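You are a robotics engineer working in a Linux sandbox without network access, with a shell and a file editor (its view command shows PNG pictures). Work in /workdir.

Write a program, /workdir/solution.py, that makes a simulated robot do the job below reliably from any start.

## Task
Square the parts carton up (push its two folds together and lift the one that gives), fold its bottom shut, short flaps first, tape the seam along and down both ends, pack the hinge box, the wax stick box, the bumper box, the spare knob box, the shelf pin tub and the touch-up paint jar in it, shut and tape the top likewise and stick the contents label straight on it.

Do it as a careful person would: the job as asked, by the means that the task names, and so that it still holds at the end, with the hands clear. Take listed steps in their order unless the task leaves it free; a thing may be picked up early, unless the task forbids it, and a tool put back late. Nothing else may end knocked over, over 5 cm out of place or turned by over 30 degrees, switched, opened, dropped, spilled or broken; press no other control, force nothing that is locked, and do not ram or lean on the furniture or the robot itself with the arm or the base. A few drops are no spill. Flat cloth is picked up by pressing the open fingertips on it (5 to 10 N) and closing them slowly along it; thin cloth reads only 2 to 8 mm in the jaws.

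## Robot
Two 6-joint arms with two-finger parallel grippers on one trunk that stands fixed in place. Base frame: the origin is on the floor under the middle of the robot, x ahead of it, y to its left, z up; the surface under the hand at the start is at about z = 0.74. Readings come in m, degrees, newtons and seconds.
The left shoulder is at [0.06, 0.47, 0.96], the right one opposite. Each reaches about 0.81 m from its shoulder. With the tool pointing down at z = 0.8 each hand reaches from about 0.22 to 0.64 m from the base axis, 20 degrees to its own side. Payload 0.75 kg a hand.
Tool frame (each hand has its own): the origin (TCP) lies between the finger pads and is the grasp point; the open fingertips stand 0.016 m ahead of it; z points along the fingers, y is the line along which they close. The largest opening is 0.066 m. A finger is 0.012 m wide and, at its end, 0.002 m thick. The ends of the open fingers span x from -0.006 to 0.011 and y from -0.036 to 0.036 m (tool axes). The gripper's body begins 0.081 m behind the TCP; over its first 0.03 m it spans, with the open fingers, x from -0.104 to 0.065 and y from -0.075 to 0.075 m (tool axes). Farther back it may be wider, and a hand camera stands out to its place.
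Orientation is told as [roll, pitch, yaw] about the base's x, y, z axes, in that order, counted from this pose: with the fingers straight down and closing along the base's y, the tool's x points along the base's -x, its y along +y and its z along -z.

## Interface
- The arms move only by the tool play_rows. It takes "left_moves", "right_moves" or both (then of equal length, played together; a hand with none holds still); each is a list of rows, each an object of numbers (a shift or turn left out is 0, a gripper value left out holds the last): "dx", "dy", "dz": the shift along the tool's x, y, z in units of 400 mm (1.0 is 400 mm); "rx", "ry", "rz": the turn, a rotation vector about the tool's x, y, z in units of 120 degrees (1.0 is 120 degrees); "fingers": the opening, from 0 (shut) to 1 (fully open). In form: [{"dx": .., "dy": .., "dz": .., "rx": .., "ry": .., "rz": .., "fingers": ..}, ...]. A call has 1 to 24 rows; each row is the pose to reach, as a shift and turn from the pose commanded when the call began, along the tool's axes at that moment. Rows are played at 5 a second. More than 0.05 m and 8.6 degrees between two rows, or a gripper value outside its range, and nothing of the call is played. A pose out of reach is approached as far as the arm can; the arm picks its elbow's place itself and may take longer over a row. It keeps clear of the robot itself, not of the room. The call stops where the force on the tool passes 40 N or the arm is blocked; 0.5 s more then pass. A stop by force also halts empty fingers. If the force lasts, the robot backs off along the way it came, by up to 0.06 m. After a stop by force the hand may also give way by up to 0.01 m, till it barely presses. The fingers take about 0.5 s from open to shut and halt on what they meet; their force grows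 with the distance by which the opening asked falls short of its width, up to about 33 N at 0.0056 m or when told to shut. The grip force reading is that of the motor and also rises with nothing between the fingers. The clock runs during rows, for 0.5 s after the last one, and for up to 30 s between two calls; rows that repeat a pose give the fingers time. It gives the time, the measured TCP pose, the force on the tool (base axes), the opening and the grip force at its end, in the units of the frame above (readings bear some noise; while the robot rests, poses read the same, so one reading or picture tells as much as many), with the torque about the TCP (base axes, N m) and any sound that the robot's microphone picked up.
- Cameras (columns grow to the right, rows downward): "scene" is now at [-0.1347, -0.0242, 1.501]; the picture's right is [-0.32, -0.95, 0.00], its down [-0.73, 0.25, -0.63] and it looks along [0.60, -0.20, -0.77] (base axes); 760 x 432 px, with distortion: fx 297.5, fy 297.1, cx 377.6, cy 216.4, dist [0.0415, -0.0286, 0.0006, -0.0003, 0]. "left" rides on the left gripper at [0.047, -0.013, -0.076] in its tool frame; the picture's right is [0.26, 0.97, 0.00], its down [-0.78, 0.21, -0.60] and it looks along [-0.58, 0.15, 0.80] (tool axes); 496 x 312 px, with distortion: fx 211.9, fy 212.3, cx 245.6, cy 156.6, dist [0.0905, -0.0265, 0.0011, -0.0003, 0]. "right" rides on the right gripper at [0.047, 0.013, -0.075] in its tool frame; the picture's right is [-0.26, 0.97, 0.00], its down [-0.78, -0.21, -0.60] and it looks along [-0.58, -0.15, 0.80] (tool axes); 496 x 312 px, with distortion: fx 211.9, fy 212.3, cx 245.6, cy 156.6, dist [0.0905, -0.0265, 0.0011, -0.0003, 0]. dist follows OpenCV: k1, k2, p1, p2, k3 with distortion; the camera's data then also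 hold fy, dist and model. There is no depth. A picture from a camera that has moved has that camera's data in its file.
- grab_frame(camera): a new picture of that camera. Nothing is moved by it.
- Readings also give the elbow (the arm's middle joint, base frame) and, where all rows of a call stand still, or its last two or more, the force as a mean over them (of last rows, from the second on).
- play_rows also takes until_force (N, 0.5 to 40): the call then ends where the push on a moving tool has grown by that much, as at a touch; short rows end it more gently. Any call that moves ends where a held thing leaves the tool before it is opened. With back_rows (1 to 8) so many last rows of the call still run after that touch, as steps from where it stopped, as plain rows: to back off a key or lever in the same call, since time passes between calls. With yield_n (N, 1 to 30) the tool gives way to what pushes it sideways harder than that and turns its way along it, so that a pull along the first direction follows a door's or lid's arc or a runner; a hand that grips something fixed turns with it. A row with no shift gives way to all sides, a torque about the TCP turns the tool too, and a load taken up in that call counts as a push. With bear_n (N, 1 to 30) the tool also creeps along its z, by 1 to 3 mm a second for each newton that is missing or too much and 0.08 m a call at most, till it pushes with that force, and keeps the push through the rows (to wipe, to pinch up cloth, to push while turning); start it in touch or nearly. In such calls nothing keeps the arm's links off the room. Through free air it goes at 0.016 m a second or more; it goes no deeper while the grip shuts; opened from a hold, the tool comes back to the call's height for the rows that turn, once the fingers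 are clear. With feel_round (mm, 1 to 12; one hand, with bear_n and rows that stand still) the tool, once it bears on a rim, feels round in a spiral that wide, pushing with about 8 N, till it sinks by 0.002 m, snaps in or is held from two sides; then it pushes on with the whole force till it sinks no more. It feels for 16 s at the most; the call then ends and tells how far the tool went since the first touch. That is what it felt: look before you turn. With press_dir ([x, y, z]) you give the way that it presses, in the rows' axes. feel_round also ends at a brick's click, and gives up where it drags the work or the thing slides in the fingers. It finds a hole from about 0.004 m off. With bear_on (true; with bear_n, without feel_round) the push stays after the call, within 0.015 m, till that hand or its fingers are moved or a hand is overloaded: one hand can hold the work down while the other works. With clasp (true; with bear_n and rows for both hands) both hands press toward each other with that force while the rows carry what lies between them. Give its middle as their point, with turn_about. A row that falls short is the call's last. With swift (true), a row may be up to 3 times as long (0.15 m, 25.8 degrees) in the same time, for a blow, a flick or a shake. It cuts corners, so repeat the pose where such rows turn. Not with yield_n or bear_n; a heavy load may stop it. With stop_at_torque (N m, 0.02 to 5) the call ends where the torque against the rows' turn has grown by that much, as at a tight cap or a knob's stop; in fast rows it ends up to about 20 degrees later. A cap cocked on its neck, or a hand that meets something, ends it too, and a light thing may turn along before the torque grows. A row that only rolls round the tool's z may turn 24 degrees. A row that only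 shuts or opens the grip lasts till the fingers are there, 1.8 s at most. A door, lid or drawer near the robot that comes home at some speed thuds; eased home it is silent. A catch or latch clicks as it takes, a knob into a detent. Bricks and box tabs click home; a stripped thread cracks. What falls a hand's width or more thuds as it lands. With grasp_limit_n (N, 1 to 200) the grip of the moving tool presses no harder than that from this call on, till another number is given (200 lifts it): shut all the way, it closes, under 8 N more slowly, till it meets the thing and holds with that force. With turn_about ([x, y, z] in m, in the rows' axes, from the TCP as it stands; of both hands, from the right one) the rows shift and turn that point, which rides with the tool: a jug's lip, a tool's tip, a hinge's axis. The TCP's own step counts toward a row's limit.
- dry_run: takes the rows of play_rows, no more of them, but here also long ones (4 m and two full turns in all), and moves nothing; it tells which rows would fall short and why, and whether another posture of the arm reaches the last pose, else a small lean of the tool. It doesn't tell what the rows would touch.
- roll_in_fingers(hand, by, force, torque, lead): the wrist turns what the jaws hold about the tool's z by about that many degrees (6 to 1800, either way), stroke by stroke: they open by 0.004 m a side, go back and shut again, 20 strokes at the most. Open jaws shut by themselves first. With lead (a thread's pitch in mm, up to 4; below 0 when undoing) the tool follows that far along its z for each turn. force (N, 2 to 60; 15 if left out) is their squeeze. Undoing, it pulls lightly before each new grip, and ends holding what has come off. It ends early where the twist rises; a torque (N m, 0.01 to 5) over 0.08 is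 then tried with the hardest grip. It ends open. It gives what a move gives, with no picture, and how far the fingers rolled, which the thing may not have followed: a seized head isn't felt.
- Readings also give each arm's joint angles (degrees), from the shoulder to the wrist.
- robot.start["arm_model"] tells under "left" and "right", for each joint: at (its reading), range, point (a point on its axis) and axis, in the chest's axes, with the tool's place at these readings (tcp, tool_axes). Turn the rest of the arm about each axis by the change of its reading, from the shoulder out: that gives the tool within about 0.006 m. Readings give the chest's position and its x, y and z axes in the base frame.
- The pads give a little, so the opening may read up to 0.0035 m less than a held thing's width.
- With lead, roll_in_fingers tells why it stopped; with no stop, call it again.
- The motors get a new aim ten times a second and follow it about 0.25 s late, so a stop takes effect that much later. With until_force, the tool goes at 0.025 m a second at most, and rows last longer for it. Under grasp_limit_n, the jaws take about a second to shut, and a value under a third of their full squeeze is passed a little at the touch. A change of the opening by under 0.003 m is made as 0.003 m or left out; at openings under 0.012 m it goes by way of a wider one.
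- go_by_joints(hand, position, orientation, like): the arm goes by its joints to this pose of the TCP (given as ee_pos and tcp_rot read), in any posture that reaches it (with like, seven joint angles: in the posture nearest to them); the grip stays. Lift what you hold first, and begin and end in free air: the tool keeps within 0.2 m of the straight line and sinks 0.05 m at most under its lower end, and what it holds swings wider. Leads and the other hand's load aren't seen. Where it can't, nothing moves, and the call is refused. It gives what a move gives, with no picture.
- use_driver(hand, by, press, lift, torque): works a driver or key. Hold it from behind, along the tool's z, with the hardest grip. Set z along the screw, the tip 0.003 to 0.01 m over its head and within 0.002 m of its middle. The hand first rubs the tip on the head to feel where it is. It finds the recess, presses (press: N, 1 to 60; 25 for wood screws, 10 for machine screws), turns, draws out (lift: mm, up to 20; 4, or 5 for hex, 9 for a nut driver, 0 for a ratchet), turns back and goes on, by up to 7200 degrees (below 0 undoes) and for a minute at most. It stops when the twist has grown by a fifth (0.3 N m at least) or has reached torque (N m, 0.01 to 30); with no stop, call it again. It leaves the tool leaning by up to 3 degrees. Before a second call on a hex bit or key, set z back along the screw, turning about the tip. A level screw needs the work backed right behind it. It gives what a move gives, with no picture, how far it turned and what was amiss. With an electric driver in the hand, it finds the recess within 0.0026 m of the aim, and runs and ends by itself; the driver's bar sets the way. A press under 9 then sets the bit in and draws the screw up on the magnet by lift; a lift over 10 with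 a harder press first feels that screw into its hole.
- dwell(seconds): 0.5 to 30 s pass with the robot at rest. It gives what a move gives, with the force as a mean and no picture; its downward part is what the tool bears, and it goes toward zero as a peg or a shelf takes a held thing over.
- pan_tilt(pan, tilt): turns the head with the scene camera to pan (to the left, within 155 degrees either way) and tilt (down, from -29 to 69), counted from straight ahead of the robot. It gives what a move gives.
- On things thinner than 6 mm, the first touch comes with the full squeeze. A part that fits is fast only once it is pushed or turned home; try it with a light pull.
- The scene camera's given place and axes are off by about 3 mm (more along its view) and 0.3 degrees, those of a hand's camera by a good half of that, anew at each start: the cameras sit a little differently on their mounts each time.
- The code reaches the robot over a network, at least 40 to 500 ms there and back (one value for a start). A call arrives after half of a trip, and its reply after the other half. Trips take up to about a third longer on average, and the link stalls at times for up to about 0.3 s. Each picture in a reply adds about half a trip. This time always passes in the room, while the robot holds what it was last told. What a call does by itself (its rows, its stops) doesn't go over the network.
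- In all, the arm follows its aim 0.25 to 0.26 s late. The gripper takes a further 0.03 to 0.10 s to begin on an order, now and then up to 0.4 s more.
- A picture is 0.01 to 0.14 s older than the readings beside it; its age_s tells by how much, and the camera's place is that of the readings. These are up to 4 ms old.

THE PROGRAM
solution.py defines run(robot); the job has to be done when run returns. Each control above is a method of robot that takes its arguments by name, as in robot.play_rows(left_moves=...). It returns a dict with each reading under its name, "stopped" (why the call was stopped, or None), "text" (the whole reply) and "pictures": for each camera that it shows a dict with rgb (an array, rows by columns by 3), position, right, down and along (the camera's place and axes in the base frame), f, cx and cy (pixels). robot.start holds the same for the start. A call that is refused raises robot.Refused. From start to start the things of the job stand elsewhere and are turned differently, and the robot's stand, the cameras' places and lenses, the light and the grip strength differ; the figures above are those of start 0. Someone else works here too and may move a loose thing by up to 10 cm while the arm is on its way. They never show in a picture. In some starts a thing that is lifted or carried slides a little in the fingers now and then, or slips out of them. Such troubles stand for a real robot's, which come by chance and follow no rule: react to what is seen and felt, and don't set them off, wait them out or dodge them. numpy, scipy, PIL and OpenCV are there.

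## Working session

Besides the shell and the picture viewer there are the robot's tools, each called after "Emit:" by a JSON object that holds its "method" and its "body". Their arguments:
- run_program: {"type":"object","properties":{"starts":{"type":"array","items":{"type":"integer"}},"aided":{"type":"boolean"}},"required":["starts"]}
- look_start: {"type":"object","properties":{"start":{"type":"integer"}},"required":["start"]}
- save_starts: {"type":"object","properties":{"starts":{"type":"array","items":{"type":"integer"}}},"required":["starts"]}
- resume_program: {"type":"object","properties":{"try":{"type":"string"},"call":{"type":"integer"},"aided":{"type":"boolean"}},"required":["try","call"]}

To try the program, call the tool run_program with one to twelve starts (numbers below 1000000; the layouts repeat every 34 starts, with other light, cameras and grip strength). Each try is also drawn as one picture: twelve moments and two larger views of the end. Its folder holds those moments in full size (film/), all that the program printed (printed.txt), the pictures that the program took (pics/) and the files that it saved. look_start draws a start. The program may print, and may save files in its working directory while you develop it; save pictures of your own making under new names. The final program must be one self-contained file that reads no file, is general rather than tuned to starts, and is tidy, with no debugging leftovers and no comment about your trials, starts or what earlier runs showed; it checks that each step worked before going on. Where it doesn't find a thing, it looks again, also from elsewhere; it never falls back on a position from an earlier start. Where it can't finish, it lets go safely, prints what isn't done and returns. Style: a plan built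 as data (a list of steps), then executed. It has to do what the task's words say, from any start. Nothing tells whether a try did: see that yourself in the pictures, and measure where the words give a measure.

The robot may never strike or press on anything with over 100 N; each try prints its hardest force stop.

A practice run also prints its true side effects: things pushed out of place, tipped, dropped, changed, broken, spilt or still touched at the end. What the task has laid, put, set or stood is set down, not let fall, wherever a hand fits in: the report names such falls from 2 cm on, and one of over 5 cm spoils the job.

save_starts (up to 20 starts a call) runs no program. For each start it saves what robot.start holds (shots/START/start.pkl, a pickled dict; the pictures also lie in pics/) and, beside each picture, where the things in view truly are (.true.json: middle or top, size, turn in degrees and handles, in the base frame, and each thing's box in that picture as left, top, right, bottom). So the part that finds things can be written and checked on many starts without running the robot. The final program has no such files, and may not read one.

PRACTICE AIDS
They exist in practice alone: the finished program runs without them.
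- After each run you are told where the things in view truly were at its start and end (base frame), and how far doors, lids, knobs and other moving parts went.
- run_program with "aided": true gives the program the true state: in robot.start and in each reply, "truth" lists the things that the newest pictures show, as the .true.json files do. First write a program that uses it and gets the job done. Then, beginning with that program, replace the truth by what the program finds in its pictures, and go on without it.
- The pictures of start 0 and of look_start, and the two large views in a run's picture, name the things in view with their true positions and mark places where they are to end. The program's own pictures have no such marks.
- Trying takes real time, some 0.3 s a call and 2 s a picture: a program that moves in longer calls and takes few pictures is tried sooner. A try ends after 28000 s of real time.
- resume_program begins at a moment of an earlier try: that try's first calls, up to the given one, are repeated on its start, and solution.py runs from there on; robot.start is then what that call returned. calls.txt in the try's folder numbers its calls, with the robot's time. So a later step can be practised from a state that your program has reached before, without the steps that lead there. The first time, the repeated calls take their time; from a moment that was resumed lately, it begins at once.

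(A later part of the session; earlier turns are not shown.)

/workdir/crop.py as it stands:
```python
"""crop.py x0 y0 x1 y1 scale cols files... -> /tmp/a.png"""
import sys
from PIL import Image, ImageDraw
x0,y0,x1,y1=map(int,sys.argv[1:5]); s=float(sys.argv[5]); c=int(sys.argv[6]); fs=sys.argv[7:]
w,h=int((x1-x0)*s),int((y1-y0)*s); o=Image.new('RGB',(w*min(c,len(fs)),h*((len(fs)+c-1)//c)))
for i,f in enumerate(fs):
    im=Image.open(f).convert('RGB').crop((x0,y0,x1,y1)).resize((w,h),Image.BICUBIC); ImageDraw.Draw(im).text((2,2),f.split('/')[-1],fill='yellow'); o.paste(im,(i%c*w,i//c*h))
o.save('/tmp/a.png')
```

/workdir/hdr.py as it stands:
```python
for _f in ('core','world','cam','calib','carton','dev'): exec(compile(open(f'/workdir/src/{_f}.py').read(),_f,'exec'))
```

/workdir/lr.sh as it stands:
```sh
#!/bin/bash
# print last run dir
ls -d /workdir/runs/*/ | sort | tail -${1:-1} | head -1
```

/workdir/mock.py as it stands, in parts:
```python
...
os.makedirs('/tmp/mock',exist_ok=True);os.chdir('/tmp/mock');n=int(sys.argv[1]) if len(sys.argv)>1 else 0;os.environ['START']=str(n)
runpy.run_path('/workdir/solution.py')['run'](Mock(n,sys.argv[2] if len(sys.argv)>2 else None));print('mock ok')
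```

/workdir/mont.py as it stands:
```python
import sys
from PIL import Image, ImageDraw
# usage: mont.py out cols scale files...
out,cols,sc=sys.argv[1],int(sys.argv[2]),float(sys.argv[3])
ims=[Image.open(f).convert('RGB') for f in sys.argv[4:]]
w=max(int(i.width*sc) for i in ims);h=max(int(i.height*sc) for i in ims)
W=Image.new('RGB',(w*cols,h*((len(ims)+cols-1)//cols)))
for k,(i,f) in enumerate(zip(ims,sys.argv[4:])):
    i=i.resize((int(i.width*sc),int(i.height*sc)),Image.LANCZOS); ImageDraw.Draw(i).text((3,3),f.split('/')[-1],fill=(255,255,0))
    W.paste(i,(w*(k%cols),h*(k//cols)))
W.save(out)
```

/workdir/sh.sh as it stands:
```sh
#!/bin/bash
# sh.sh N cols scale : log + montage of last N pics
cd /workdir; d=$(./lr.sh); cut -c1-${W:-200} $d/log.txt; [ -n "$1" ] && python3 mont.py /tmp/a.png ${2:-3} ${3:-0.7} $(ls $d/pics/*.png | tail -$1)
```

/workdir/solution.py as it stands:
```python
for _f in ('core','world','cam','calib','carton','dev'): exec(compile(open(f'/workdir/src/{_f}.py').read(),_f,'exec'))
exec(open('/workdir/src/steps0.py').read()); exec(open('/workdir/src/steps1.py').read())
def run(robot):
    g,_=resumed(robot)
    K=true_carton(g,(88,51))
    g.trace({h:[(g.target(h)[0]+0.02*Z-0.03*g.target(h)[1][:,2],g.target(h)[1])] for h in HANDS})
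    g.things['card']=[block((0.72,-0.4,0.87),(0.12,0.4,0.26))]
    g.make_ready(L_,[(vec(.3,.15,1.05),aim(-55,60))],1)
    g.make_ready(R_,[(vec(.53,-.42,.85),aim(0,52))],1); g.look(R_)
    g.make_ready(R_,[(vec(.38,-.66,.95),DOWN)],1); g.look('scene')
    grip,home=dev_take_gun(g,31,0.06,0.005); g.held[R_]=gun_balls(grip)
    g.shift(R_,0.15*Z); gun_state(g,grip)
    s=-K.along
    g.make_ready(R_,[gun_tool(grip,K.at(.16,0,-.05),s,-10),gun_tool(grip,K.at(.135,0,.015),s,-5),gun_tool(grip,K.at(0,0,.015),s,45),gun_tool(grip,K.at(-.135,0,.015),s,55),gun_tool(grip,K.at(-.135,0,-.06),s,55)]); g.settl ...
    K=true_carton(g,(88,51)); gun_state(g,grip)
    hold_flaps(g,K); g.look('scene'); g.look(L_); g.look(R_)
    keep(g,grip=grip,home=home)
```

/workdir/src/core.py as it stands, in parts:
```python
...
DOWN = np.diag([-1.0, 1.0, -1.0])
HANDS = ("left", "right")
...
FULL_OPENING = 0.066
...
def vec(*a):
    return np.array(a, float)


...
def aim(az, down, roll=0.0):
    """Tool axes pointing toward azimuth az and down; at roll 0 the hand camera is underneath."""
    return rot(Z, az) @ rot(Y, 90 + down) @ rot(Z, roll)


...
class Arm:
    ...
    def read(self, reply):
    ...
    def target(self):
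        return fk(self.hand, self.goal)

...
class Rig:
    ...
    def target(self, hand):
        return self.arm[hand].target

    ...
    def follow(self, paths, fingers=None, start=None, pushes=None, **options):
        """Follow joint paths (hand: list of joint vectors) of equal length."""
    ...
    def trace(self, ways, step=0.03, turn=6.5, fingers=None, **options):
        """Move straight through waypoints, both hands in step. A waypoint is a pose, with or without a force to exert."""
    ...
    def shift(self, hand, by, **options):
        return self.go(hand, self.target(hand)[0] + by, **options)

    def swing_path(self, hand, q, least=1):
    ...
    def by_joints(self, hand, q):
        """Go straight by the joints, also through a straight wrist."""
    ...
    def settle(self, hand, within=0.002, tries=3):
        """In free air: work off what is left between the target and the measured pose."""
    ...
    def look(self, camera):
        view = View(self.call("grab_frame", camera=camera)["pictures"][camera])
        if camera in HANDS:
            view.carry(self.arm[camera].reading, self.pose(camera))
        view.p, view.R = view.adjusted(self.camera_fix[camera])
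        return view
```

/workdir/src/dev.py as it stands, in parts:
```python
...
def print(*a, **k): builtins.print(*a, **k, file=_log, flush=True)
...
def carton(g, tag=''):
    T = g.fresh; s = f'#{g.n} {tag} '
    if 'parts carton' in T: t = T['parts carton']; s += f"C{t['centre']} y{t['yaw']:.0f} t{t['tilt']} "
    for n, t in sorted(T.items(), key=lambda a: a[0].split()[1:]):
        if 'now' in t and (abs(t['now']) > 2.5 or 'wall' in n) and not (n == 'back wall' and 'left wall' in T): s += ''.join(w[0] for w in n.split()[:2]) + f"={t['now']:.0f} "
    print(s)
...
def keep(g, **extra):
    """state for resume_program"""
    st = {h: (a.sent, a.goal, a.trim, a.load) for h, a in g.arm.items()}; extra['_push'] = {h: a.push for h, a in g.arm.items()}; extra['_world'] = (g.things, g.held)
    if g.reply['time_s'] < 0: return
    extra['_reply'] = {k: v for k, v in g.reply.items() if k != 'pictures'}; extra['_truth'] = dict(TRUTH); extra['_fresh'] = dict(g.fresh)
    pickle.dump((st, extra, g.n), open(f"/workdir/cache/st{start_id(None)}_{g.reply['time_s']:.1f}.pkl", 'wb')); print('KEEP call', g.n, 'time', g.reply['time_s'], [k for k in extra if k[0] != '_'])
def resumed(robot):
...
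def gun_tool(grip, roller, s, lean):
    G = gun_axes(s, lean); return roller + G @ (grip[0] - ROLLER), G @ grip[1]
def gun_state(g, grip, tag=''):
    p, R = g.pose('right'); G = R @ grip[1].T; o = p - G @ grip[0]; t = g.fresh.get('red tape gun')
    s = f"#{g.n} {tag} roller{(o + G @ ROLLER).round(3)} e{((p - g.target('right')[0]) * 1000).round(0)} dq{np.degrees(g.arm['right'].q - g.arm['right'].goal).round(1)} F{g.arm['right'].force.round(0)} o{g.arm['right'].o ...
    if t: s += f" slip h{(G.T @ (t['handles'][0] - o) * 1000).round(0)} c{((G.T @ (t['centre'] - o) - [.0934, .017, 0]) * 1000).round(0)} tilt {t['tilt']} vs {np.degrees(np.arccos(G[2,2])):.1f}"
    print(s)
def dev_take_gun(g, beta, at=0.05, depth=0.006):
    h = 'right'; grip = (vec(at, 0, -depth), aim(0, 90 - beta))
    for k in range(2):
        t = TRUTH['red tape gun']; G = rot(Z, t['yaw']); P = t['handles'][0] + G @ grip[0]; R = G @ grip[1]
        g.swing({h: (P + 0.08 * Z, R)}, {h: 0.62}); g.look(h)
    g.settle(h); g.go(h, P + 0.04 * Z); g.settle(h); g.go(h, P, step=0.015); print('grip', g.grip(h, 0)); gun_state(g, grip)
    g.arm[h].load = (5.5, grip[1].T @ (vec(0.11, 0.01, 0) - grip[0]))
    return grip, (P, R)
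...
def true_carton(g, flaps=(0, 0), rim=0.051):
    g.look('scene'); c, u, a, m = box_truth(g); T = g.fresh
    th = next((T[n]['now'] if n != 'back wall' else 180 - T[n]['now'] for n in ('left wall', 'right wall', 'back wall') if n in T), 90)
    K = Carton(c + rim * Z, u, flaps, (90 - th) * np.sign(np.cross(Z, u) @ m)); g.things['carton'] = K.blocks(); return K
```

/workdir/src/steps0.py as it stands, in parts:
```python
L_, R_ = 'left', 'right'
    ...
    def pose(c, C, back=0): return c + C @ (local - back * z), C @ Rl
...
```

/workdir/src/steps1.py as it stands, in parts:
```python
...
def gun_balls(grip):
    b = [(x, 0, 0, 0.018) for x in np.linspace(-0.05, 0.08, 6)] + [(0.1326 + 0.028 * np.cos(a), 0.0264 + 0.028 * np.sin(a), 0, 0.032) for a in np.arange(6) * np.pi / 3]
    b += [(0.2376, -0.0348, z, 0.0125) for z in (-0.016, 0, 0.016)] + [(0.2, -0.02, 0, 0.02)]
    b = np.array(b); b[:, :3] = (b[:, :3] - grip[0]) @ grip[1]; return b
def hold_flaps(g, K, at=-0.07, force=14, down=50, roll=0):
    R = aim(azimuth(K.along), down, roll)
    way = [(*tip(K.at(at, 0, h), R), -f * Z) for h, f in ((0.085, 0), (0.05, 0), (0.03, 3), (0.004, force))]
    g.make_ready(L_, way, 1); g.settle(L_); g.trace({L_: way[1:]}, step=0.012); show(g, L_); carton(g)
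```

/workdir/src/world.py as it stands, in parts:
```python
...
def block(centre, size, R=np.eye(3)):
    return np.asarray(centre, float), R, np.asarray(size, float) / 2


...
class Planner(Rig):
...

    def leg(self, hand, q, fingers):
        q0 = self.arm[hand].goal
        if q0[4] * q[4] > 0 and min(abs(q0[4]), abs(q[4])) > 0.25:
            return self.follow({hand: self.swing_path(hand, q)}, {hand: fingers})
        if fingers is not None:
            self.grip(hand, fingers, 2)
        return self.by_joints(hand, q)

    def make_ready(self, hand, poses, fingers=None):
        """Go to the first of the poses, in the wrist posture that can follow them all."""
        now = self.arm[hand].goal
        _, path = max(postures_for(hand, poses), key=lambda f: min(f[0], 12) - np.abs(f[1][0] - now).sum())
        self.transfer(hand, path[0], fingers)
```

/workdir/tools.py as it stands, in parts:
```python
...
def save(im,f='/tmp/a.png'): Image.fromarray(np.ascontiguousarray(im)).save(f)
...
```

```bash
cd /workdir && sed -i 's/grip = (vec(at, 0, -depth), aim(0, 90 - beta))/grip = (vec(at, 0, -depth), aim(0, 90 - beta, 180))/; s/g.swing({h: (P + 0.08 \* Z, R)}, {h: 0.62}); g.look(h)/g.make_ready(h, [(P + 0.08 * Z, R), (P, R)], 0.62); g.look(h)/' src/dev.py && cat hdr.py - > solution.py <<'E'
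exec(open('/workdir/src/steps0.py').read()); exec(open('/workdir/src/steps1.py').read())
def run(robot):
    g,_=resumed(robot)
    K=true_carton(g,(88,51))
    g.trace({h:[(g.target(h)[0]+0.02*Z-0.03*g.target(h)[1][:,2],g.target(h)[1])] for h in HANDS})
    g.things['card']=[block((0.72,-0.4,0.87),(0.12,0.4,0.26))]
    g.make_ready(L_,[(vec(.3,.15,1.05),aim(-55,60))],1)
    g.make_ready(R_,[(vec(.53,-.42,.85),aim(0,52))],1); g.look(R_)
    g.make_ready(R_,[(vec(.38,-.66,.95),DOWN)],1); g.look('scene')
    grip,home=dev_take_gun(g,0,0.06,0.005); g.held[R_]=gun_balls(grip)
    g.shift(R_,0.15*Z); g.look(R_); gun_state(g,grip)
    s=-K.along
    g.make_ready(R_,[gun_tool(grip,K.at(.16,0,-.05),s,-10),gun_tool(grip,K.at(.135,0,.015),s,-5),gun_tool(grip,K.at(0,0,.015),s,45),gun_tool(grip,K.at(-.135,0,.015),s,55),gun_tool(grip,K.at(-.135,0,-.06),s,55)]); g.settle(R_)
    K=true_carton(g,(88,51)); gun_state(g,grip)
    hold_flaps(g,K); g.look('scene'); g.look(L_); g.look(R_)
    keep(g,grip=grip,home=home,K=K.__dict__)
E
python3 mock.py 0 546.9 && tail -20 /tmp/mock/log.txt
```

```text
mock ok
   box c[ 0.382 -0.119  0.876] u[ 0.56 -0.83 -0.  ] a[ 0.01  0.01 -1.  ] th90 n12 res10.6
grip 0.0
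#247  roller[ 0.645 -0.707  0.77 ] e[-0. -0.  1.] dq[-0.  -0.1  0.1  0.  -0.1 -0. ] F[ 2.  2. -0.] o0.0 slip h[ 0.  0. -1.] c[ 0.  0. -1.] tilt 0 vs 0.1
#249  roller[ 0.648 -0.708  0.932] e[ 3. -1.  8.] dq[-0.  -0.7 -0.5  0.2 -0.1 -0. ] F[ 2.  2. -0.] o0.0 slip h[  -6.    4. -157.] c[  -6.    4. -159.] tilt 0 vs 1.4
   box c[ 0.382 -0.119  0.876] u[ 0.56 -0.83 -0.  ] a[ 0.01  0.01 -1.  ] th90 n12 res10.6
#254  roller[ 0.473 -0.251  0.879] e[0. 0. 2.] dq[-0.  -0.  -0.1  0.1 -0.1 -0. ] F[ 2.  2. -0.] o0.0 slip h[285. 323. 317.] c[188. 329. 225.] tilt 0 vs 90.3
#258  l p[ 0.332 -0.042  0.91 ] e[ -5.  10. -33.] dq[ 0.   2.   1.6 -0.2  0.9  0. ] F[ 7. -8.  2.] o0.0
#258  C[0.308, -0.169, 0.876] y-56 t90 rb=88 lb=88 fb=51 bb=52 rw=90 lw=90 
```

Emit:
{"method": "resume_program", "body": {"try": "045_start0", "call": 225, "aided": true}}

```text
start 0: the program crashed; ended at 592 s after 29 calls; force stops 0; side effects: spares tape gun is still touched; picture: runs/046_start0/film.png
truly, at the start (base frame, m): hinge box middle [0.308, 0.049, 0.76], turned 97.0 degrees; parts carton inside top [0.425, -0.26, 0.828], turned -90.0 degrees; wax stick box middle [0.345, -0.045, 0.751], turned -89.0 degrees; bumper box middle [0.424, 0.112, 0.75], turned 159.0 degrees; spare knob box middle [0.42, -0.045, 0.76], turned -89.0 degrees; shelf pin tub middle [0.502, 0.003, 0.757], turned 146.0 degrees; touch-up paint jar middle [0.414, 0.019, 0.761], turned -159.0 degrees; contents label middle [0.59, 0.005, 0.815], turned -90.0 degrees; parts carton front bottom flap middle [0.376, -0.26, 0.742], turned to 0.0 degrees (shut 90.0, open 0.0); parts carton left bottom flap middle [0.38, -0.225, 0.749], turned to 0.0 degrees (shut 90.0, open 0.0); parts carton back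 bottom flap middle [0.376, -0.43, 0.752], turned to 0.0 degrees (shut 90.0, open 0.0); parts carton left wall middle [0.47, -0.225, 0.749], turned to 2.0 degrees (shut 90.0, open 0.0); parts carton back wall middle [0.47, -0.43, 0.752], turned to 178.0 degrees (shut 90.0, open 0.0); parts carton left top flap middle [0.56, -0.225, 0.749], turned to 0.0 degrees (shut 90.0, open 0.0); parts carton front top flap middle [0.564, -0.26, 0.742], turned to 0.0 degrees (shut 90.0, open 0.0); parts carton back top flap middle [0.564, -0.43, 0.752], turned to 0.0 degrees (shut 90.0, open 0.0)
truly, at the end (base frame, m): parts carton middle [0.308, -0.169, 0.876], turned -56.0 degrees; hinge box middle [0.361, 0.094, 0.76], turned 98.0 degrees; parts carton inside top [0.38, -0.12, 0.921], turned -56.0 degrees; wax stick box middle [0.393, 0.407, 0.751], turned 1.0 degrees; bumper box middle [0.358, 0.311, 0.75], turned -179.0 degrees; spare knob box middle [0.355, 0.499, 0.76], turned 0.0 degrees; shelf pin tub middle [0.456, 0.499, 0.757], turned -165.0 degrees; touch-up paint jar middle [0.446, 0.31, 0.761], turned -106.0 degrees; contents label middle [0.59, 0.005, 0.815], turned -90.0 degrees; red tape gun middle [0.429, -0.722, 1.085], turned 119.0 degrees; parts carton left wall middle [0.312, -0.019, 0.876], turned to 89.5 degrees (shut 90.0, open 0.0); parts carton left bottom flap middle [0.336, -0.055, 0.925], turned to 87.7 degrees (shut 90.0, open 0.0); parts carton back bottom flap middle [0.425, -0.091, 0.954], turned to 51.6 degrees (shut 90.0, open 0.0); parts carton left top flap middle [0.312, -0.019, 0.787], turned to -0.0 degrees (shut 90.0, open 0.0); parts carton front bottom flap middle [0.336, -0.15, 0.954], turned to 51.3 degrees (shut 90.0, open 0.0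); parts carton back wall middle [0.453, -0.072, 0.876], turned to 90.5 degrees (shut 90.0, open 0.0)
truly, parts that move: parts carton front bottom flap turns from 90 (shut) to 0 (open) degrees: 0 at the start, 0 to 87.5 on the way, 51.3 at the end; parts carton left bottom flap turns from 90 (shut) to 0 (open) degrees: 0 at the start, 0 to 89.6 on the way, 87.7 at the end; parts carton back bottom flap turns from 90 (shut) to 0 (open) degrees: 0 at the start, 0 to 88.6 on the way, 51.6 at the end; parts carton left wall turns from 90 (shut) to 0 (open) degrees: 2 at the start, 2 to 90 on the way, 89.5 at the end; parts carton back wall turns from 90 (shut) to 0 (open) degrees: 178 at the start, 90.1 to 178 on the way, 90.5 at the end; parts carton left top flap turns from 90 (shut) to 0 (open) degrees: 0 at the start, 0 to 0 on the way, -0 at the end; parts carton front top flap turns from 90 (shut) to 0 (open) degrees: 0 at the start, 0 to 0.6 on the way, 0.6 at the end; parts carton back top flap turns from 90 (shut) to 0 (open) degrees: 0 at the start, -0.2 to 1.3 on the way, 1.1 at the end
Traceback (most recent call last):
  File "solution.py", line 14, in run
    g.make_ready(R_,[gun_tool(grip,K.at(.16,0,-.05),s,-10),gun_tool(grip,K.at(.135,0,.015),s,-5),gun_tool(grip,K.at(0,0,.015),s,45),gun_tool(grip,K.at(-.135,0,.015),s,55),gun_tool(grip,K.at(-.135,0,-.06),s,55)]); g.settle(R_)
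    ~~~~~~~~~~~~^^^^^^^^^^^^^^^^^^^^^^^^^^^^^^^^^^^^^^^^^^^^^^^^^^^^^^^^^^^^^^^^^^^^^^^^^^^^^^^^^^^^^^^^^^^^^^^^^^^^^^^^^^^^^^^^^^^^^^^^^^^^^^^^^^^^^^^^^^^^^^^^^^^^^^^^^^^^^^^^^^^^^^^^^^^^^^^^^^^^^^^^^^^^^^^^^^^
  File "world", line 139, in make_ready
  File "world", line 123, in transfer
  File "world", line 123, in <genexpr>
  File "world", line 133, in leg
  File "core", line 376, in by_joints
  File "dev", line 9, in _dev_call
  File "core", line 280, in call
Refused: it found no way there; nothing moved
```

```bash
cd /workdir && ./sh.sh; ls runs/046_start0/pics/*.png; tail -8 runs/046_start0/calls.txt | cut -c1-300; python3 mont.py /tmp/a.png 2 1.3 $(ls runs/046_start0/pics/*right.png | tail -4)
```

```text
   box c[ 0.381 -0.12   0.876] u[ 0.56 -0.83 -0.  ] a[ 0.  0. -1.] th90 n8 res2.3
grip 0.0218
#250  roller[ 0.646 -0.708  0.768] e[ 1. -2. -0.] dq[-0.1  0.3 -0.5 -0.1  0.4 -0.3] F[-2.  1. -1.] o0.0218 slip h[-1.  1.  0.] c[-0.  2.  0.] tilt 0 vs 0.1
#252  roller[ 0.646 -0.708  0.919] e[ 1. -1.  0.] dq[-0.1  0.3 -0.5  0.1  0.1 -0.1] F[ 4. -1. -6.] o0.0218 slip h[-0.  0.  0.] c[-0.  0.  1.] tilt 0 vs 0.1
runs/046_start0/pics/277_scene.png
runs/046_start0/pics/285_right.png
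runs/046_start0/pics/288_scene.png
runs/046_start0/pics/292_right.png
runs/046_start0/pics/294_right.png
runs/046_start0/pics/303_right.png
246 578.8 s play_rows
247 580.3 s play_rows
248 581.6 s play_rows
249 583.1 s play_rows
250 584.7 s play_rows
251 586.9 s play_rows
252 586.9 s grab_frame
253 592.0 s play_rows
```

View /tmp/a.png

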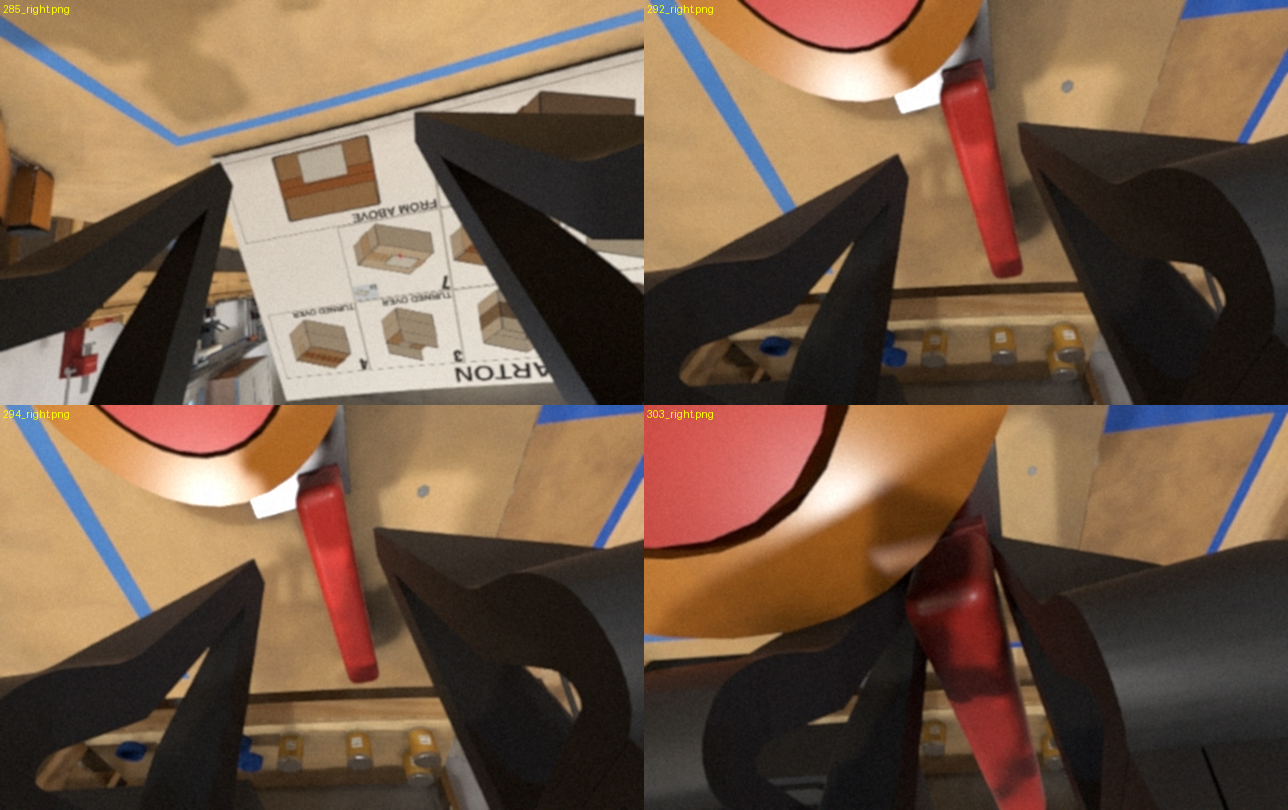

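```bash
cd /workdir && python3 - <<'E'
from PIL import Image
a=Image.open('runs/046_start0/pics/285_right.png').rotate(180+12,resample=Image.BICUBIC).crop((40,0,360,230)).resize((1280,920),Image.LANCZOS); a.save('/tmp/a.png')
E
```

```text
(no output)
```

View /tmp/a.png

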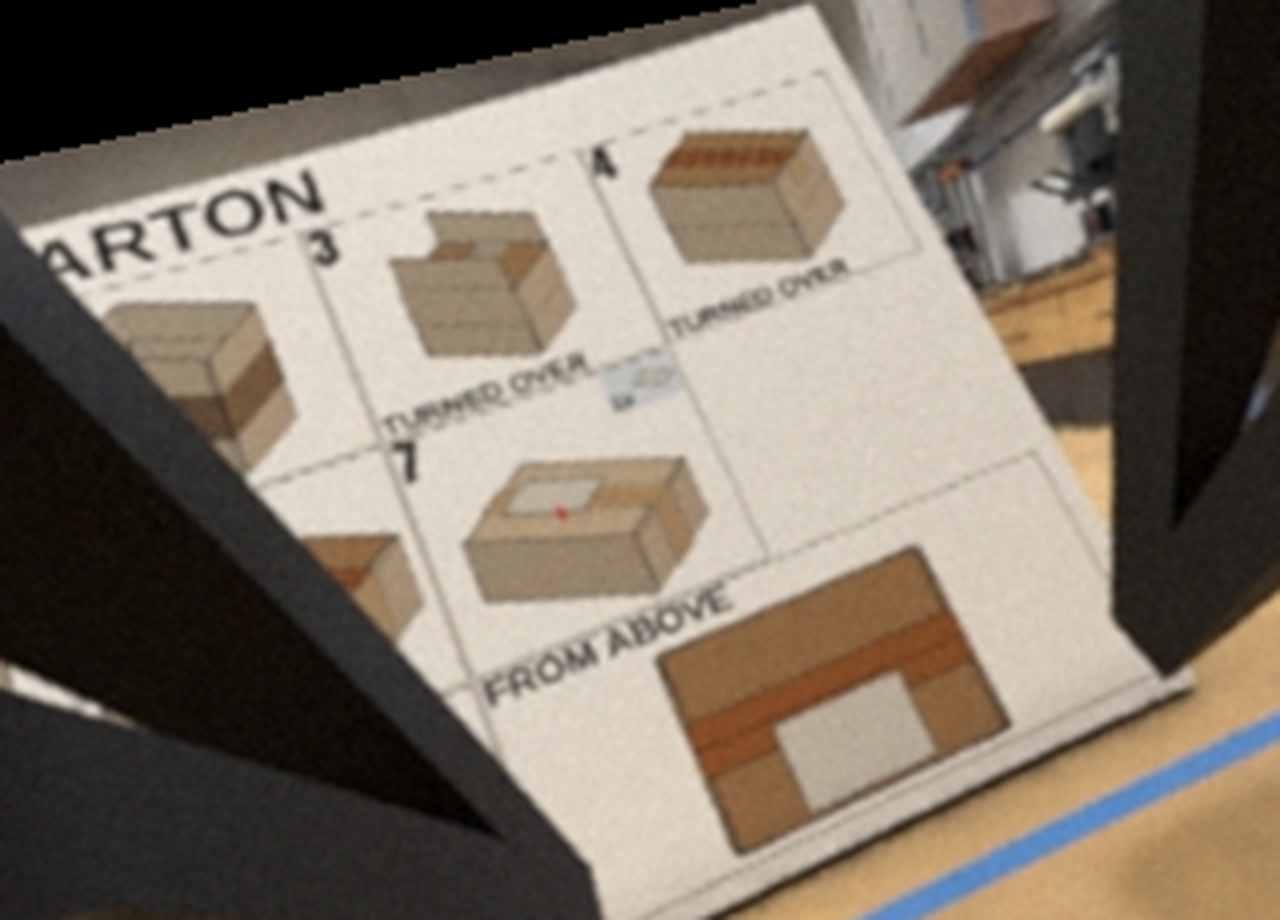

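```bash
cd /workdir && python3 - <<'E'
s=open('src/world.py').read()
a=s.index("    def leg(self"); b=s.index("    def make_ready")
s=s[:a]+'''    def leg(self, hand, q, fingers):
        """Go straight by the joints; where the wrist is nearly straight, rows cannot tell the joints' way."""
        path = self.swing_path(hand, q)
        bent = [abs(s[4]) > 0.25 for s in [self.arm[hand].goal] + path]
        first = 0
        while first < len(path):
            last = first + 1
            if bent[first] and bent[last]:
                while last < len(path) and bent[last + 1]:
                    last += 1
                went = self.follow({hand: path[first:last]}, {hand: fingers})
            else:
                while last < len(path) and not bent[last] and (last < first + 6 or abs(path[last - 1][4]) < 0.12):
                    last += 1
                went = self.by_joints(hand, path[last - 1])
            if not went:
                return False
            first = last
        if fingers is not None and abs(fingers * FULL_OPENING - self.arm[hand].opening) > 0.004:
            self.grip(hand, fingers, 2)
        return True

'''+s[b:]
open('src/world.py','w').write(s)
E
python3 - <<'E'
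s=open('/workdir/solution.py').read()
s=s.replace("    g.make_ready(R_,[(vec(.53,-.42,.85),aim(0,52))],1); g.look(R_)\n","")
open('/workdir/solution.py','w').write(s)
E
python3 mock.py 0 546.9
```

```text
mock ok
```

Emit:
{"method": "resume_program", "body": {"try": "045_start0", "call": 225, "aided": true}}

```text
start 0: the program ran to its end; ended at 606 s after 38 calls; force stops 0; side effects: spares carton back bottom is still touched; spares carton front bottom is still touched; spares tape gun is still touched; picture: runs/047_start0/film.png
truly, at the start (base frame, m): hinge box middle [0.308, 0.049, 0.76], turned 97.0 degrees; parts carton inside top [0.425, -0.26, 0.828], turned -90.0 degrees; wax stick box middle [0.345, -0.045, 0.751], turned -89.0 degrees; bumper box middle [0.424, 0.112, 0.75], turned 159.0 degrees; spare knob box middle [0.42, -0.045, 0.76], turned -89.0 degrees; shelf pin tub middle [0.502, 0.003, 0.757], turned 146.0 degrees; touch-up paint jar middle [0.414, 0.019, 0.761], turned -159.0 degrees; contents label middle [0.59, 0.005, 0.815], turned -90.0 degrees; parts carton front bottom flap middle [0.376, -0.26, 0.742], turned to 0.0 degrees (shut 90.0, open 0.0); parts carton left bottom flap middle [0.38, -0.225, 0.749], turned to 0.0 degrees (shut 90.0, open 0.0); parts carton back bottom flap middle [0.376, -0.43, 0.752], turned to 0.0 degrees (shut 90.0, open 0.0); parts carton left wall middle [0.47, -0.225, 0.749], turned to 2.0 degrees (shut 90.0, open 0.0); parts carton back wall middle [0.47, -0.43, 0.752], turned to 178.0 degrees (shut 90.0, open 0.0); parts carton left top flap middle [0.56, -0.225, 0.749], turned to 0.0 degrees (shut 90.0, open 0.0); parts carton front top flap middle [0.564, -0.26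, 0.742], turned to 0.0 degrees (shut 90.0, open 0.0); parts carton back top flap middle [0.564, -0.43, 0.752], turned to 0.0 degrees (shut 90.0, open 0.0)
truly, at the end (base frame, m): parts carton middle [0.309, -0.167, 0.877], turned -56.0 degrees; hinge box middle [0.361, 0.094, 0.76], turned 98.0 degrees; parts carton inside top [0.38, -0.118, 0.921], turned -56.0 degrees; wax stick box middle [0.393, 0.407, 0.751], turned 1.0 degrees; bumper box middle [0.358, 0.311, 0.75], turned -179.0 degrees; spare knob box middle [0.355, 0.499, 0.76], turned 0.0 degrees; shelf pin tub middle [0.456, 0.499, 0.757], turned -165.0 degrees; touch-up paint jar middle [0.446, 0.31, 0.761], turned -106.0 degrees; contents label middle [0.59, 0.005, 0.815], turned -90.0 degrees; parts carton left bottom flap middle [0.336, -0.054, 0.923], turned to 90.1 degrees (shut 90.0, open 0.0); red tape gun middle [0.517, -0.308, 1.003], turned 61.0 degrees; parts carton left wall middle [0.312, -0.018, 0.876], turned to 89.4 degrees (shut 90.0, open 0.0); parts carton front bottom flap middle [0.344, -0.143, 0.927], turned to 90.3 degrees (shut 90.0, open 0.0); parts carton back bottom flap middle [0.417, -0.095, 0.927], turned to 90.3 degrees (shut 90.0, open 0.0); parts carton back wall middle [0.453, -0.071, 0.877], turned to 90.6 degrees (shut 90.0, open 0.0); parts carton left top flap middle [0.313, -0.019, 0.786], turned to -0.0 degrees (shut 90.0, open 0.0)
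truly, parts that move: parts carton front bottom flap turns from 90 (shut) to 0 (open) degrees: 0 at the start, 0 to 90.3 on the way, 90.3 at the end; parts carton left bottom flap turns from 90 (shut) to 0 (open) degrees: 0 at the start, 0 to 90.1 on the way, 90.1 at the end; parts carton back bottom flap turns from 90 (shut) to 0 (open) degrees: 0 at the start, 0 to 90.3 on the way, 90.3 at the end; parts carton left wall turns from 90 (shut) to 0 (open) degrees: 2 at the start, 2 to 89.5 on the way, 89.4 at the end; parts carton back wall turns from 90 (shut) to 0 (open) degrees: 178 at the start, 90.5 to 178 on the way, 90.6 at the end; parts carton left top flap turns from 90 (shut) to 0 (open) degrees: 0 at the start, 0 to 0 on the way, -0 at the end; parts carton front top flap turns from 90 (shut) to 0 (open) degrees: 0 at the start, 0 to 1.6 on the way, 1.6 at the end; parts carton back top flap turns from 90 (shut) to 0 (open) degrees: 0 at the start, 0 to 1.1 on the way, 1.1 at the end
```

```bash
cd /workdir && ./sh.sh 3 2 1.0
```

```text
   box c[ 0.381 -0.12   0.876] u[ 0.56 -0.83  0.  ] a[ 0. -0. -1.] th90 n9 res2.9
grip 0.0218
#244  roller[ 0.643 -0.706  0.769] e[-2.  2.  0.] dq[-0.  -0.3  0.6  0.3 -0.1 -0.1] F[-8.  5. -0.] o0.0218 slip h[ 1.  1. -0.] c[ 2.  0. -0.] tilt 0 vs 0.2
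#246  roller[ 0.646 -0.712  0.918] e[ 1. -3. -1.] dq[-0.3  0.5 -0.6  0.1  0.   0.1] F[ 5. -4. -5.] o0.0218 slip h[ 7. -0. 12.] c[ 5.  1. -8.] tilt 12 vs 0.1
   box c[ 0.381 -0.12   0.876] u[ 0.56 -0.83 -0.  ] a[-0.  0. -1.] th90 n8 res2.4
#255  roller[ 0.471 -0.252  0.879] e[-0.  1.  1.] dq[ 0.1 -0.2 -0.   0.1  0.1 -0. ] F[ 3.  1. -4.] o0.0218 slip h[14. -2. 22.] c[10. -1. -8.] tilt 108 vs 90.1
#260  l p[ 0.334 -0.051  0.945] e[-1.  3.  2.] dq[-0.  -0.7  0.8  0.2 -0.2 -0.5] F[ 3. -9. 17.] o0.0651
#260  C[0.309, -0.167, 0.877] y-56 t90 lb=90 fb=90 bb=90 rb=90 lw=89 
KEEP call 263 time 606.0 ['grip', 'home', 'K']
```

View /tmp/a.png

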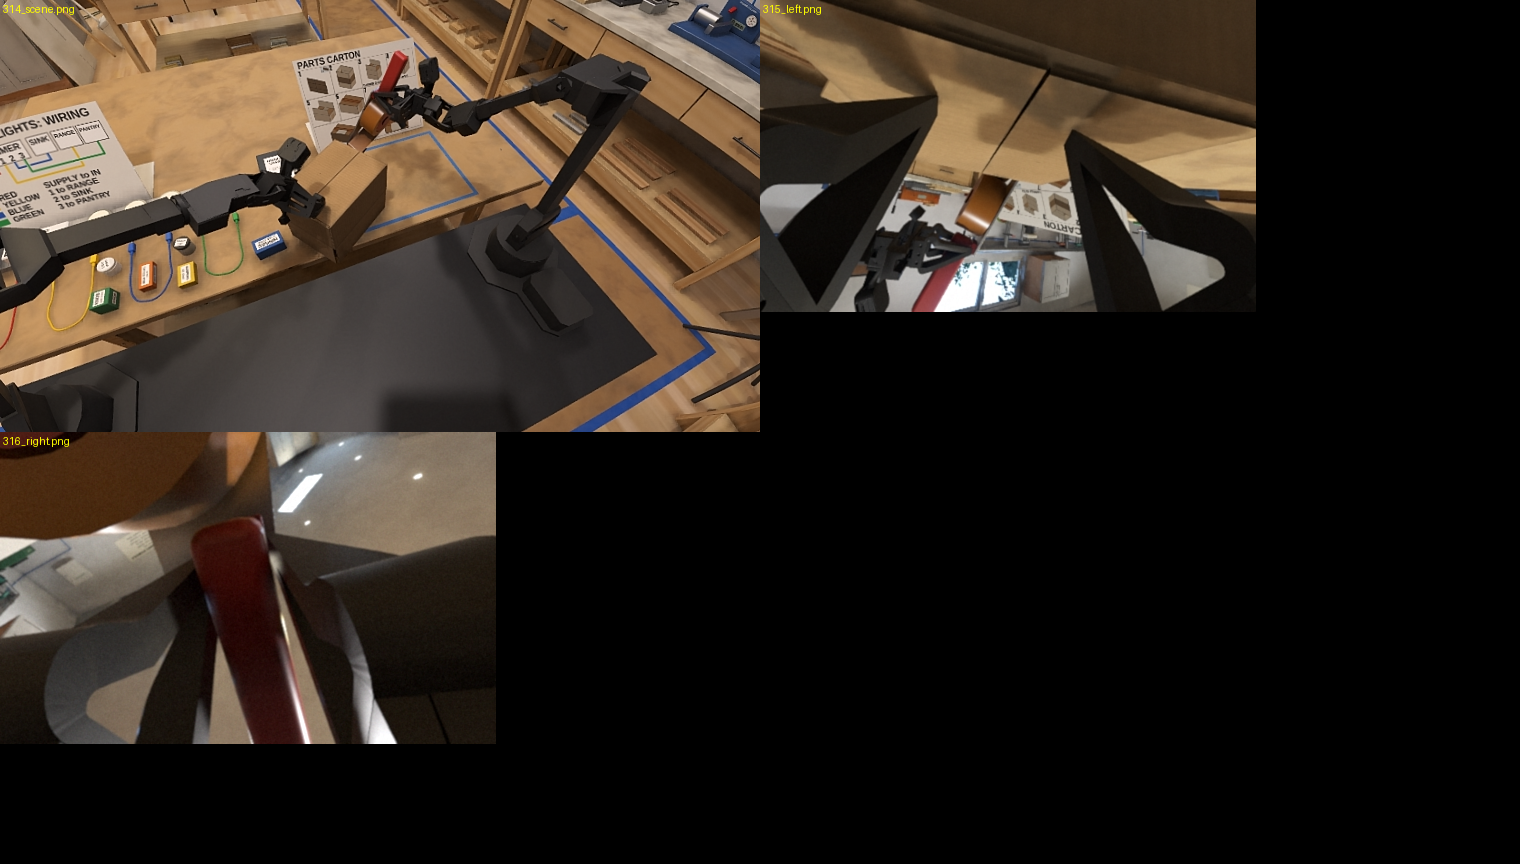

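```bash
cd /workdir && cat >> src/steps1.py <<'E'
def true_grip(g, grip):
    """tool pose in the gun frame, from truth"""
    t = g.fresh.get('red tape gun')
    if not t: return grip
    p, R = g.pose(R_); G = R @ grip[1].T; d = G.T @ (np.array(t['centre']) - t['handles'][0])
    G = G @ rot(Y, -np.degrees(np.arctan2(d[2], d[0])))
    o = (np.array(t['handles'][0]) + t['centre'] - G @ vec(.0934, .017, 0)) / 2
    new = G.T @ (p - o), G.T @ R; new[0][1] = 0
    print('  grip', new[0].round(4), 'beta', np.degrees(np.arcsin(new[1][0, 2])).round(1)); return new
E
cat hdr.py - > solution.py <<'E'
exec(open('/workdir/src/steps0.py').read()); exec(open('/workdir/src/steps1.py').read())
def run(robot):
    g,_=resumed(robot)
    grip=(vec(.06,0,-.005),aim(0,90,180)); g.arm[R_].load=(5.5, grip[1].T @ (vec(0.11, 0.01, 0) - grip[0])); g.held[R_]=gun_balls(grip)
    K=true_carton(g,(88,51)); grip=true_grip(g,grip)
    g.things['card']=[block((0.72,-0.4,0.87),(0.12,0.4,0.26))]
    s=-K.along
    g.make_ready(R_,[gun_tool(grip,K.at(.16,0,-.05),s,-10),gun_tool(grip,K.at(.135,0,.015),s,-5),gun_tool(grip,K.at(0,0,.015),s,45),gun_tool(grip,K.at(-.135,0,.015),s,55),gun_tool(grip,K.at(-.135,0,-.06),s,55)]); g.settle(R_)
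    K=true_carton(g,(88,51)); gun_state(g,grip); grip=true_grip(g,grip)
    hold_flaps(g,K); g.look('scene')
    keep(g,grip=grip,K=K.__dict__)
    def to(a,h,l,f=(0,0),tag=''):
        g.trace({R_:[(*gun_tool(grip,K.at(a,0,h),s,l),f[0]*s-f[1]*Z)]},step=0.01); gun_state(g,grip,tag); carton(g)
    to(.15,-.06,-10); to(.137,-.06,-10,(1,0)); to(.136,-.06,-10,(4,0)); g.look('scene'); g.look(L_)
    to(.136,-.03,-10,(4,0)); to(.136,.002,-5,(4,0)); g.look('scene')
    to(.133,.012,5,(2,2)); to(.123,.0165,15,(0,5)); to(.10,.0165,35,(0,6)); g.look('scene'); g.look(L_)
    to(.04,.0165,35,(0,6)); g.look('scene'); g.look(L_)
    keep(g,grip=grip,K=K.__dict__)
E
```

```text
(no output)
```

Emit:
{"method": "resume_program", "body": {"try": "046_start0", "call": 252, "aided": true}}

```text
start 0: the program ran to its end; ended at 625 s after 29 calls; force stops 0; side effects: spares carton back bottom is still touched; spares carton front bottom is still touched; spares tape gun is still touched; picture: runs/048_start0/film.png
truly, at the start (base frame, m): hinge box middle [0.308, 0.049, 0.76], turned 97.0 degrees; parts carton inside top [0.425, -0.26, 0.828], turned -90.0 degrees; wax stick box middle [0.345, -0.045, 0.751], turned -89.0 degrees; bumper box middle [0.424, 0.112, 0.75], turned 159.0 degrees; spare knob box middle [0.42, -0.045, 0.76], turned -89.0 degrees; shelf pin tub middle [0.502, 0.003, 0.757], turned 146.0 degrees; touch-up paint jar middle [0.414, 0.019, 0.761], turned -159.0 degrees; contents label middle [0.59, 0.005, 0.815], turned -90.0 degrees; parts carton front bottom flap middle [0.376, -0.26, 0.742], turned to 0.0 degrees (shut 90.0, open 0.0); parts carton left bottom flap middle [0.38, -0.225, 0.749], turned to 0.0 degrees (shut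 90.0, open 0.0); parts carton back bottom flap middle [0.376, -0.43, 0.752], turned to 0.0 degrees (shut 90.0, open 0.0); parts carton left wall middle [0.47, -0.225, 0.749], turned to 2.0 degrees (shut 90.0, open 0.0); parts carton back wall middle [0.47, -0.43, 0.752], turned to 178.0 degrees (shut 90.0, open 0.0); parts carton left top flap middle [0.56, -0.225, 0.749], turned to 0.0 degrees (shut 90.0, open 0.0); parts carton front top flap middle [0.564, -0.26, 0.742], turned to 0.0 degrees (shut 90.0, open 0.0); parts carton back top flap middle [0.564, -0.43, 0.752], turned to 0.0 degrees (shut 90.0, open 0.0)
truly, at the end (base frame, m): parts carton middle [0.307, -0.167, 0.877], turned -56.0 degrees; hinge box middle [0.361, 0.094, 0.76], turned 98.0 degrees; parts carton inside top [0.378, -0.118, 0.922], turned -56.0 degrees; wax stick box middle [0.393, 0.407, 0.751], turned 1.0 degrees; bumper box middle [0.358, 0.311, 0.75], turned -179.0 degrees; spare knob box middle [0.355, 0.499, 0.76], turned 0.0 degrees; shelf pin tub middle [0.456, 0.499, 0.757], turned -165.0 degrees; touch-up paint jar middle [0.446, 0.31, 0.761], turned -106.0 degrees; contents label middle [0.59, 0.005, 0.815], turned -90.0 degrees; parts carton left bottom flap middle [0.334, -0.054, 0.923], turned to 90.2 degrees (shut 90.0, open 0.0); red tape gun middle [0.378, -0.12, 1.086], turned -56.0 degrees; parts carton left wall middle [0.311, -0.018, 0.876], turned to 89.4 degrees (shut 90.0, open 0.0); parts carton front bottom flap middle [0.342, -0.142, 0.928], turned to 90.3 degrees (shut 90.0, open 0.0); parts carton back bottom flap middle [0.415, -0.095, 0.928], turned to 90.3 degrees (shut 90.0, open 0.0); parts carton back wall middle [0.452, -0.071, 0.878], turned to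 90.6 degrees (shut 90.0, open 0.0); parts carton left top flap middle [0.312, -0.019, 0.786], turned to -0.0 degrees (shut 90.0, open 0.0)
truly, parts that move: parts carton front bottom flap turns from 90 (shut) to 0 (open) degrees: 0 at the start, 0 to 90.3 on the way, 90.3 at the end; parts carton left bottom flap turns from 90 (shut) to 0 (open) degrees: 0 at the start, 0 to 90.2 on the way, 90.2 at the end; parts carton back bottom flap turns from 90 (shut) to 0 (open) degrees: 0 at the start, 0 to 90.3 on the way, 90.3 at the end; parts carton left wall turns from 90 (shut) to 0 (open) degrees: 2 at the start, 2 to 89.5 on the way, 89.4 at the end; parts carton back wall turns from 90 (shut) to 0 (open) degrees: 178 at the start, 90.5 to 178 on the way, 90.6 at the end; parts carton left top flap turns from 90 (shut) to 0 (open) degrees: 0 at the start, 0 to 0 on the way, -0 at the end; parts carton front top flap turns from 90 (shut) to 0 (open) degrees: 0 at the start, 0 to 1.6 on the way, 1.6 at the end; parts carton back top flap turns from 90 (shut) to 0 (open) degrees: 0 at the start, 0 to 1.1 on the way, 1.1 at the end
```

```bash
cd /workdir && ./sh.sh; d=$(./lr.sh); python3 crop.py 230 30 480 260 2 4 $(ls $d/pics/*scene.png | tail -4); cp /tmp/a.png /tmp/b.png; python3 mont.py /tmp/a.png 3 1.0 $(ls $d/pics/*left.png | tail -3)
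```

```text
no kept state 586.9
   box c[ 0.381 -0.12   0.876] u[ 0.56 -0.83 -0.  ] a[-0.  0. -1.] th90 n7 res2.2
  grip [ 0.0603  0.     -0.0055] beta -0.4
   box c[ 0.381 -0.12   0.876] u[ 0.56 -0.83 -0.  ] a[-0.  0. -1.] th90 n8 res2.4
#9  roller[ 0.469 -0.253  0.876] e[-1. -0. -1.] dq[-0.  -0.1  0.2 -0.1  0.3  0.2] F[ 3. -1. -9.] o0.0218 slip h[ 4. -2.  5.] c[ 4. -1.  5.] tilt 90 vs 89.7
  grip [ 0.0561  0.     -0.0104] beta -0.4
#12  l p[ 0.335 -0.053  0.945] e[-1.  1.  2.] dq[-0.1 -0.4  0.4  0.5  0.  -0.5] F[ 3. -5. 17.] o0.0651
#12  C[0.308, -0.168, 0.877] y-56 t90 lb=90 fb=90 bb=90 rb=90 lw=89 
KEEP call 13 time 607.7 ['grip', 'K']
#14  roller[ 0.463 -0.243  0.87 ] e[-1.  1.  3.] dq[ 0.1 -0.5  0.1 -0.3  0.2  0.4] F[-3.  1. -5.] o0.0218 slip h[ 0. -1.  0.] c[ 0. -1. -1.] tilt 90 vs 90.1
#14  C[0.308, -0.167, 0.877] y-56 t90 lb=90 fb=90 bb=90 lw=89 
#15  roller[ 0.456 -0.233  0.869] e[-1.  1.  2.] dq[-0.  -0.3 -0.1 -0.7  0.3  0.7] F[ 6.  0. -5.] o0.0218 slip h[-0. -2.  0.] c[-0. -2. -1.] tilt 90 vs 89.9
#15  C[0.307, -0.167, 0.877] y-56 t90 lb=90 fb=90 bb=90 lw=89 
#16  roller[ 0.456 -0.232  0.867] e[-2.  5.  2.] dq[ 0.3 -0.3 -0.2 -1.1  0.3 -0.4] F[ 4.  0. -5.] o0.0218 slip h[ 0. -2. -0.] c[ 0. -2. -0.] tilt 90 vs 89.9
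#16  C[0.307, -0.167, 0.877] y-56 t90 lb=90 fb=90 bb=90 lw=89 
#19  roller[ 0.456 -0.231  0.897] e[-2.  5.  1.] dq[ 0.5 -0.2 -0.1 -0.3  0.2 -0.7] F[ 3. -1. -4.] o0.0218 slip h[ 0. -2. -1.] c[ 0. -1. -1.] tilt 90 vs 90.0
#19  C[0.307, -0.167, 0.877] y-56 t90 lb=90 fb=90 bb=90 lw=89 
#20  roller[ 0.454 -0.229  0.931] e[-4.  5.  2.] dq[ 0.5 -0.4  0.  -0.7  0.   0.2] F[ 3.  0. -5.] o0.0218 slip h[-1. -2. -0.] c[-0. -2. -2.] tilt 90 vs 90.2
#20  C[0.307, -0.167, 0.877] y-56 t90 lb=90 fb=90 bb=90 lw=89 
#22  roller[ 0.452 -0.229  0.937] e[-2.  3. -2.] dq[ 0.5 -0.   0.2  0.2  0.4 -0.3] F[ 1. -0. -6.] o0.0218 slip h[-1. -2. -1.] c[-1. -2. -1.] tilt 90 vs 89.6
#22  C[0.307, -0.167, 0.877] y-56 t90 lb=90 fb=90 bb=90 lw=89 
#23  roller[ 0.447 -0.227  0.935] e[ 1. -1. -9.] dq[-0.2  0.3  0.5 -0.2  0.8 -0.3] F[ 1.  0. -3.] o0.0218 slip h[-1. -2. -0.] c[-1. -2. -0.] tilt 89 vs 88.5
#23  C[0.307, -0.167, 0.877] y-56 t90 lb=90 fb=90 bb=90 lw=89 
   >> 24 ['heard: rip']
#24  roller[ 0.435 -0.207  0.939] e[-2.  0. -6.] dq[ 0.2  0.1  0.7 -0.2  0.3 -1. ] F[ 0. -0. -5.] o0.0218 slip h[-2. -2.  0.] c[-2. -1. -0.] tilt 89 vs 89.1
#24  C[0.307, -0.167, 0.877] y-56 t90 lb=90 fb=90 bb=90 lw=89 
#27  roller[ 0.402 -0.158  0.939] e[-2. -1. -7.] dq[-0.2 -0.1  0.9 -0.7  0.7 -0.2] F[ 2.  1. -3.] o0.0218 slip h[-2. -3.  0.] c[-1. -1.  0.] tilt 89 vs 89.1
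#27  C[0.307, -0.167, 0.877] y-56 t90 lb=90 fb=90 bb=90 lw=89 
KEEP call 29 time 624.5 ['grip', 'K']
```

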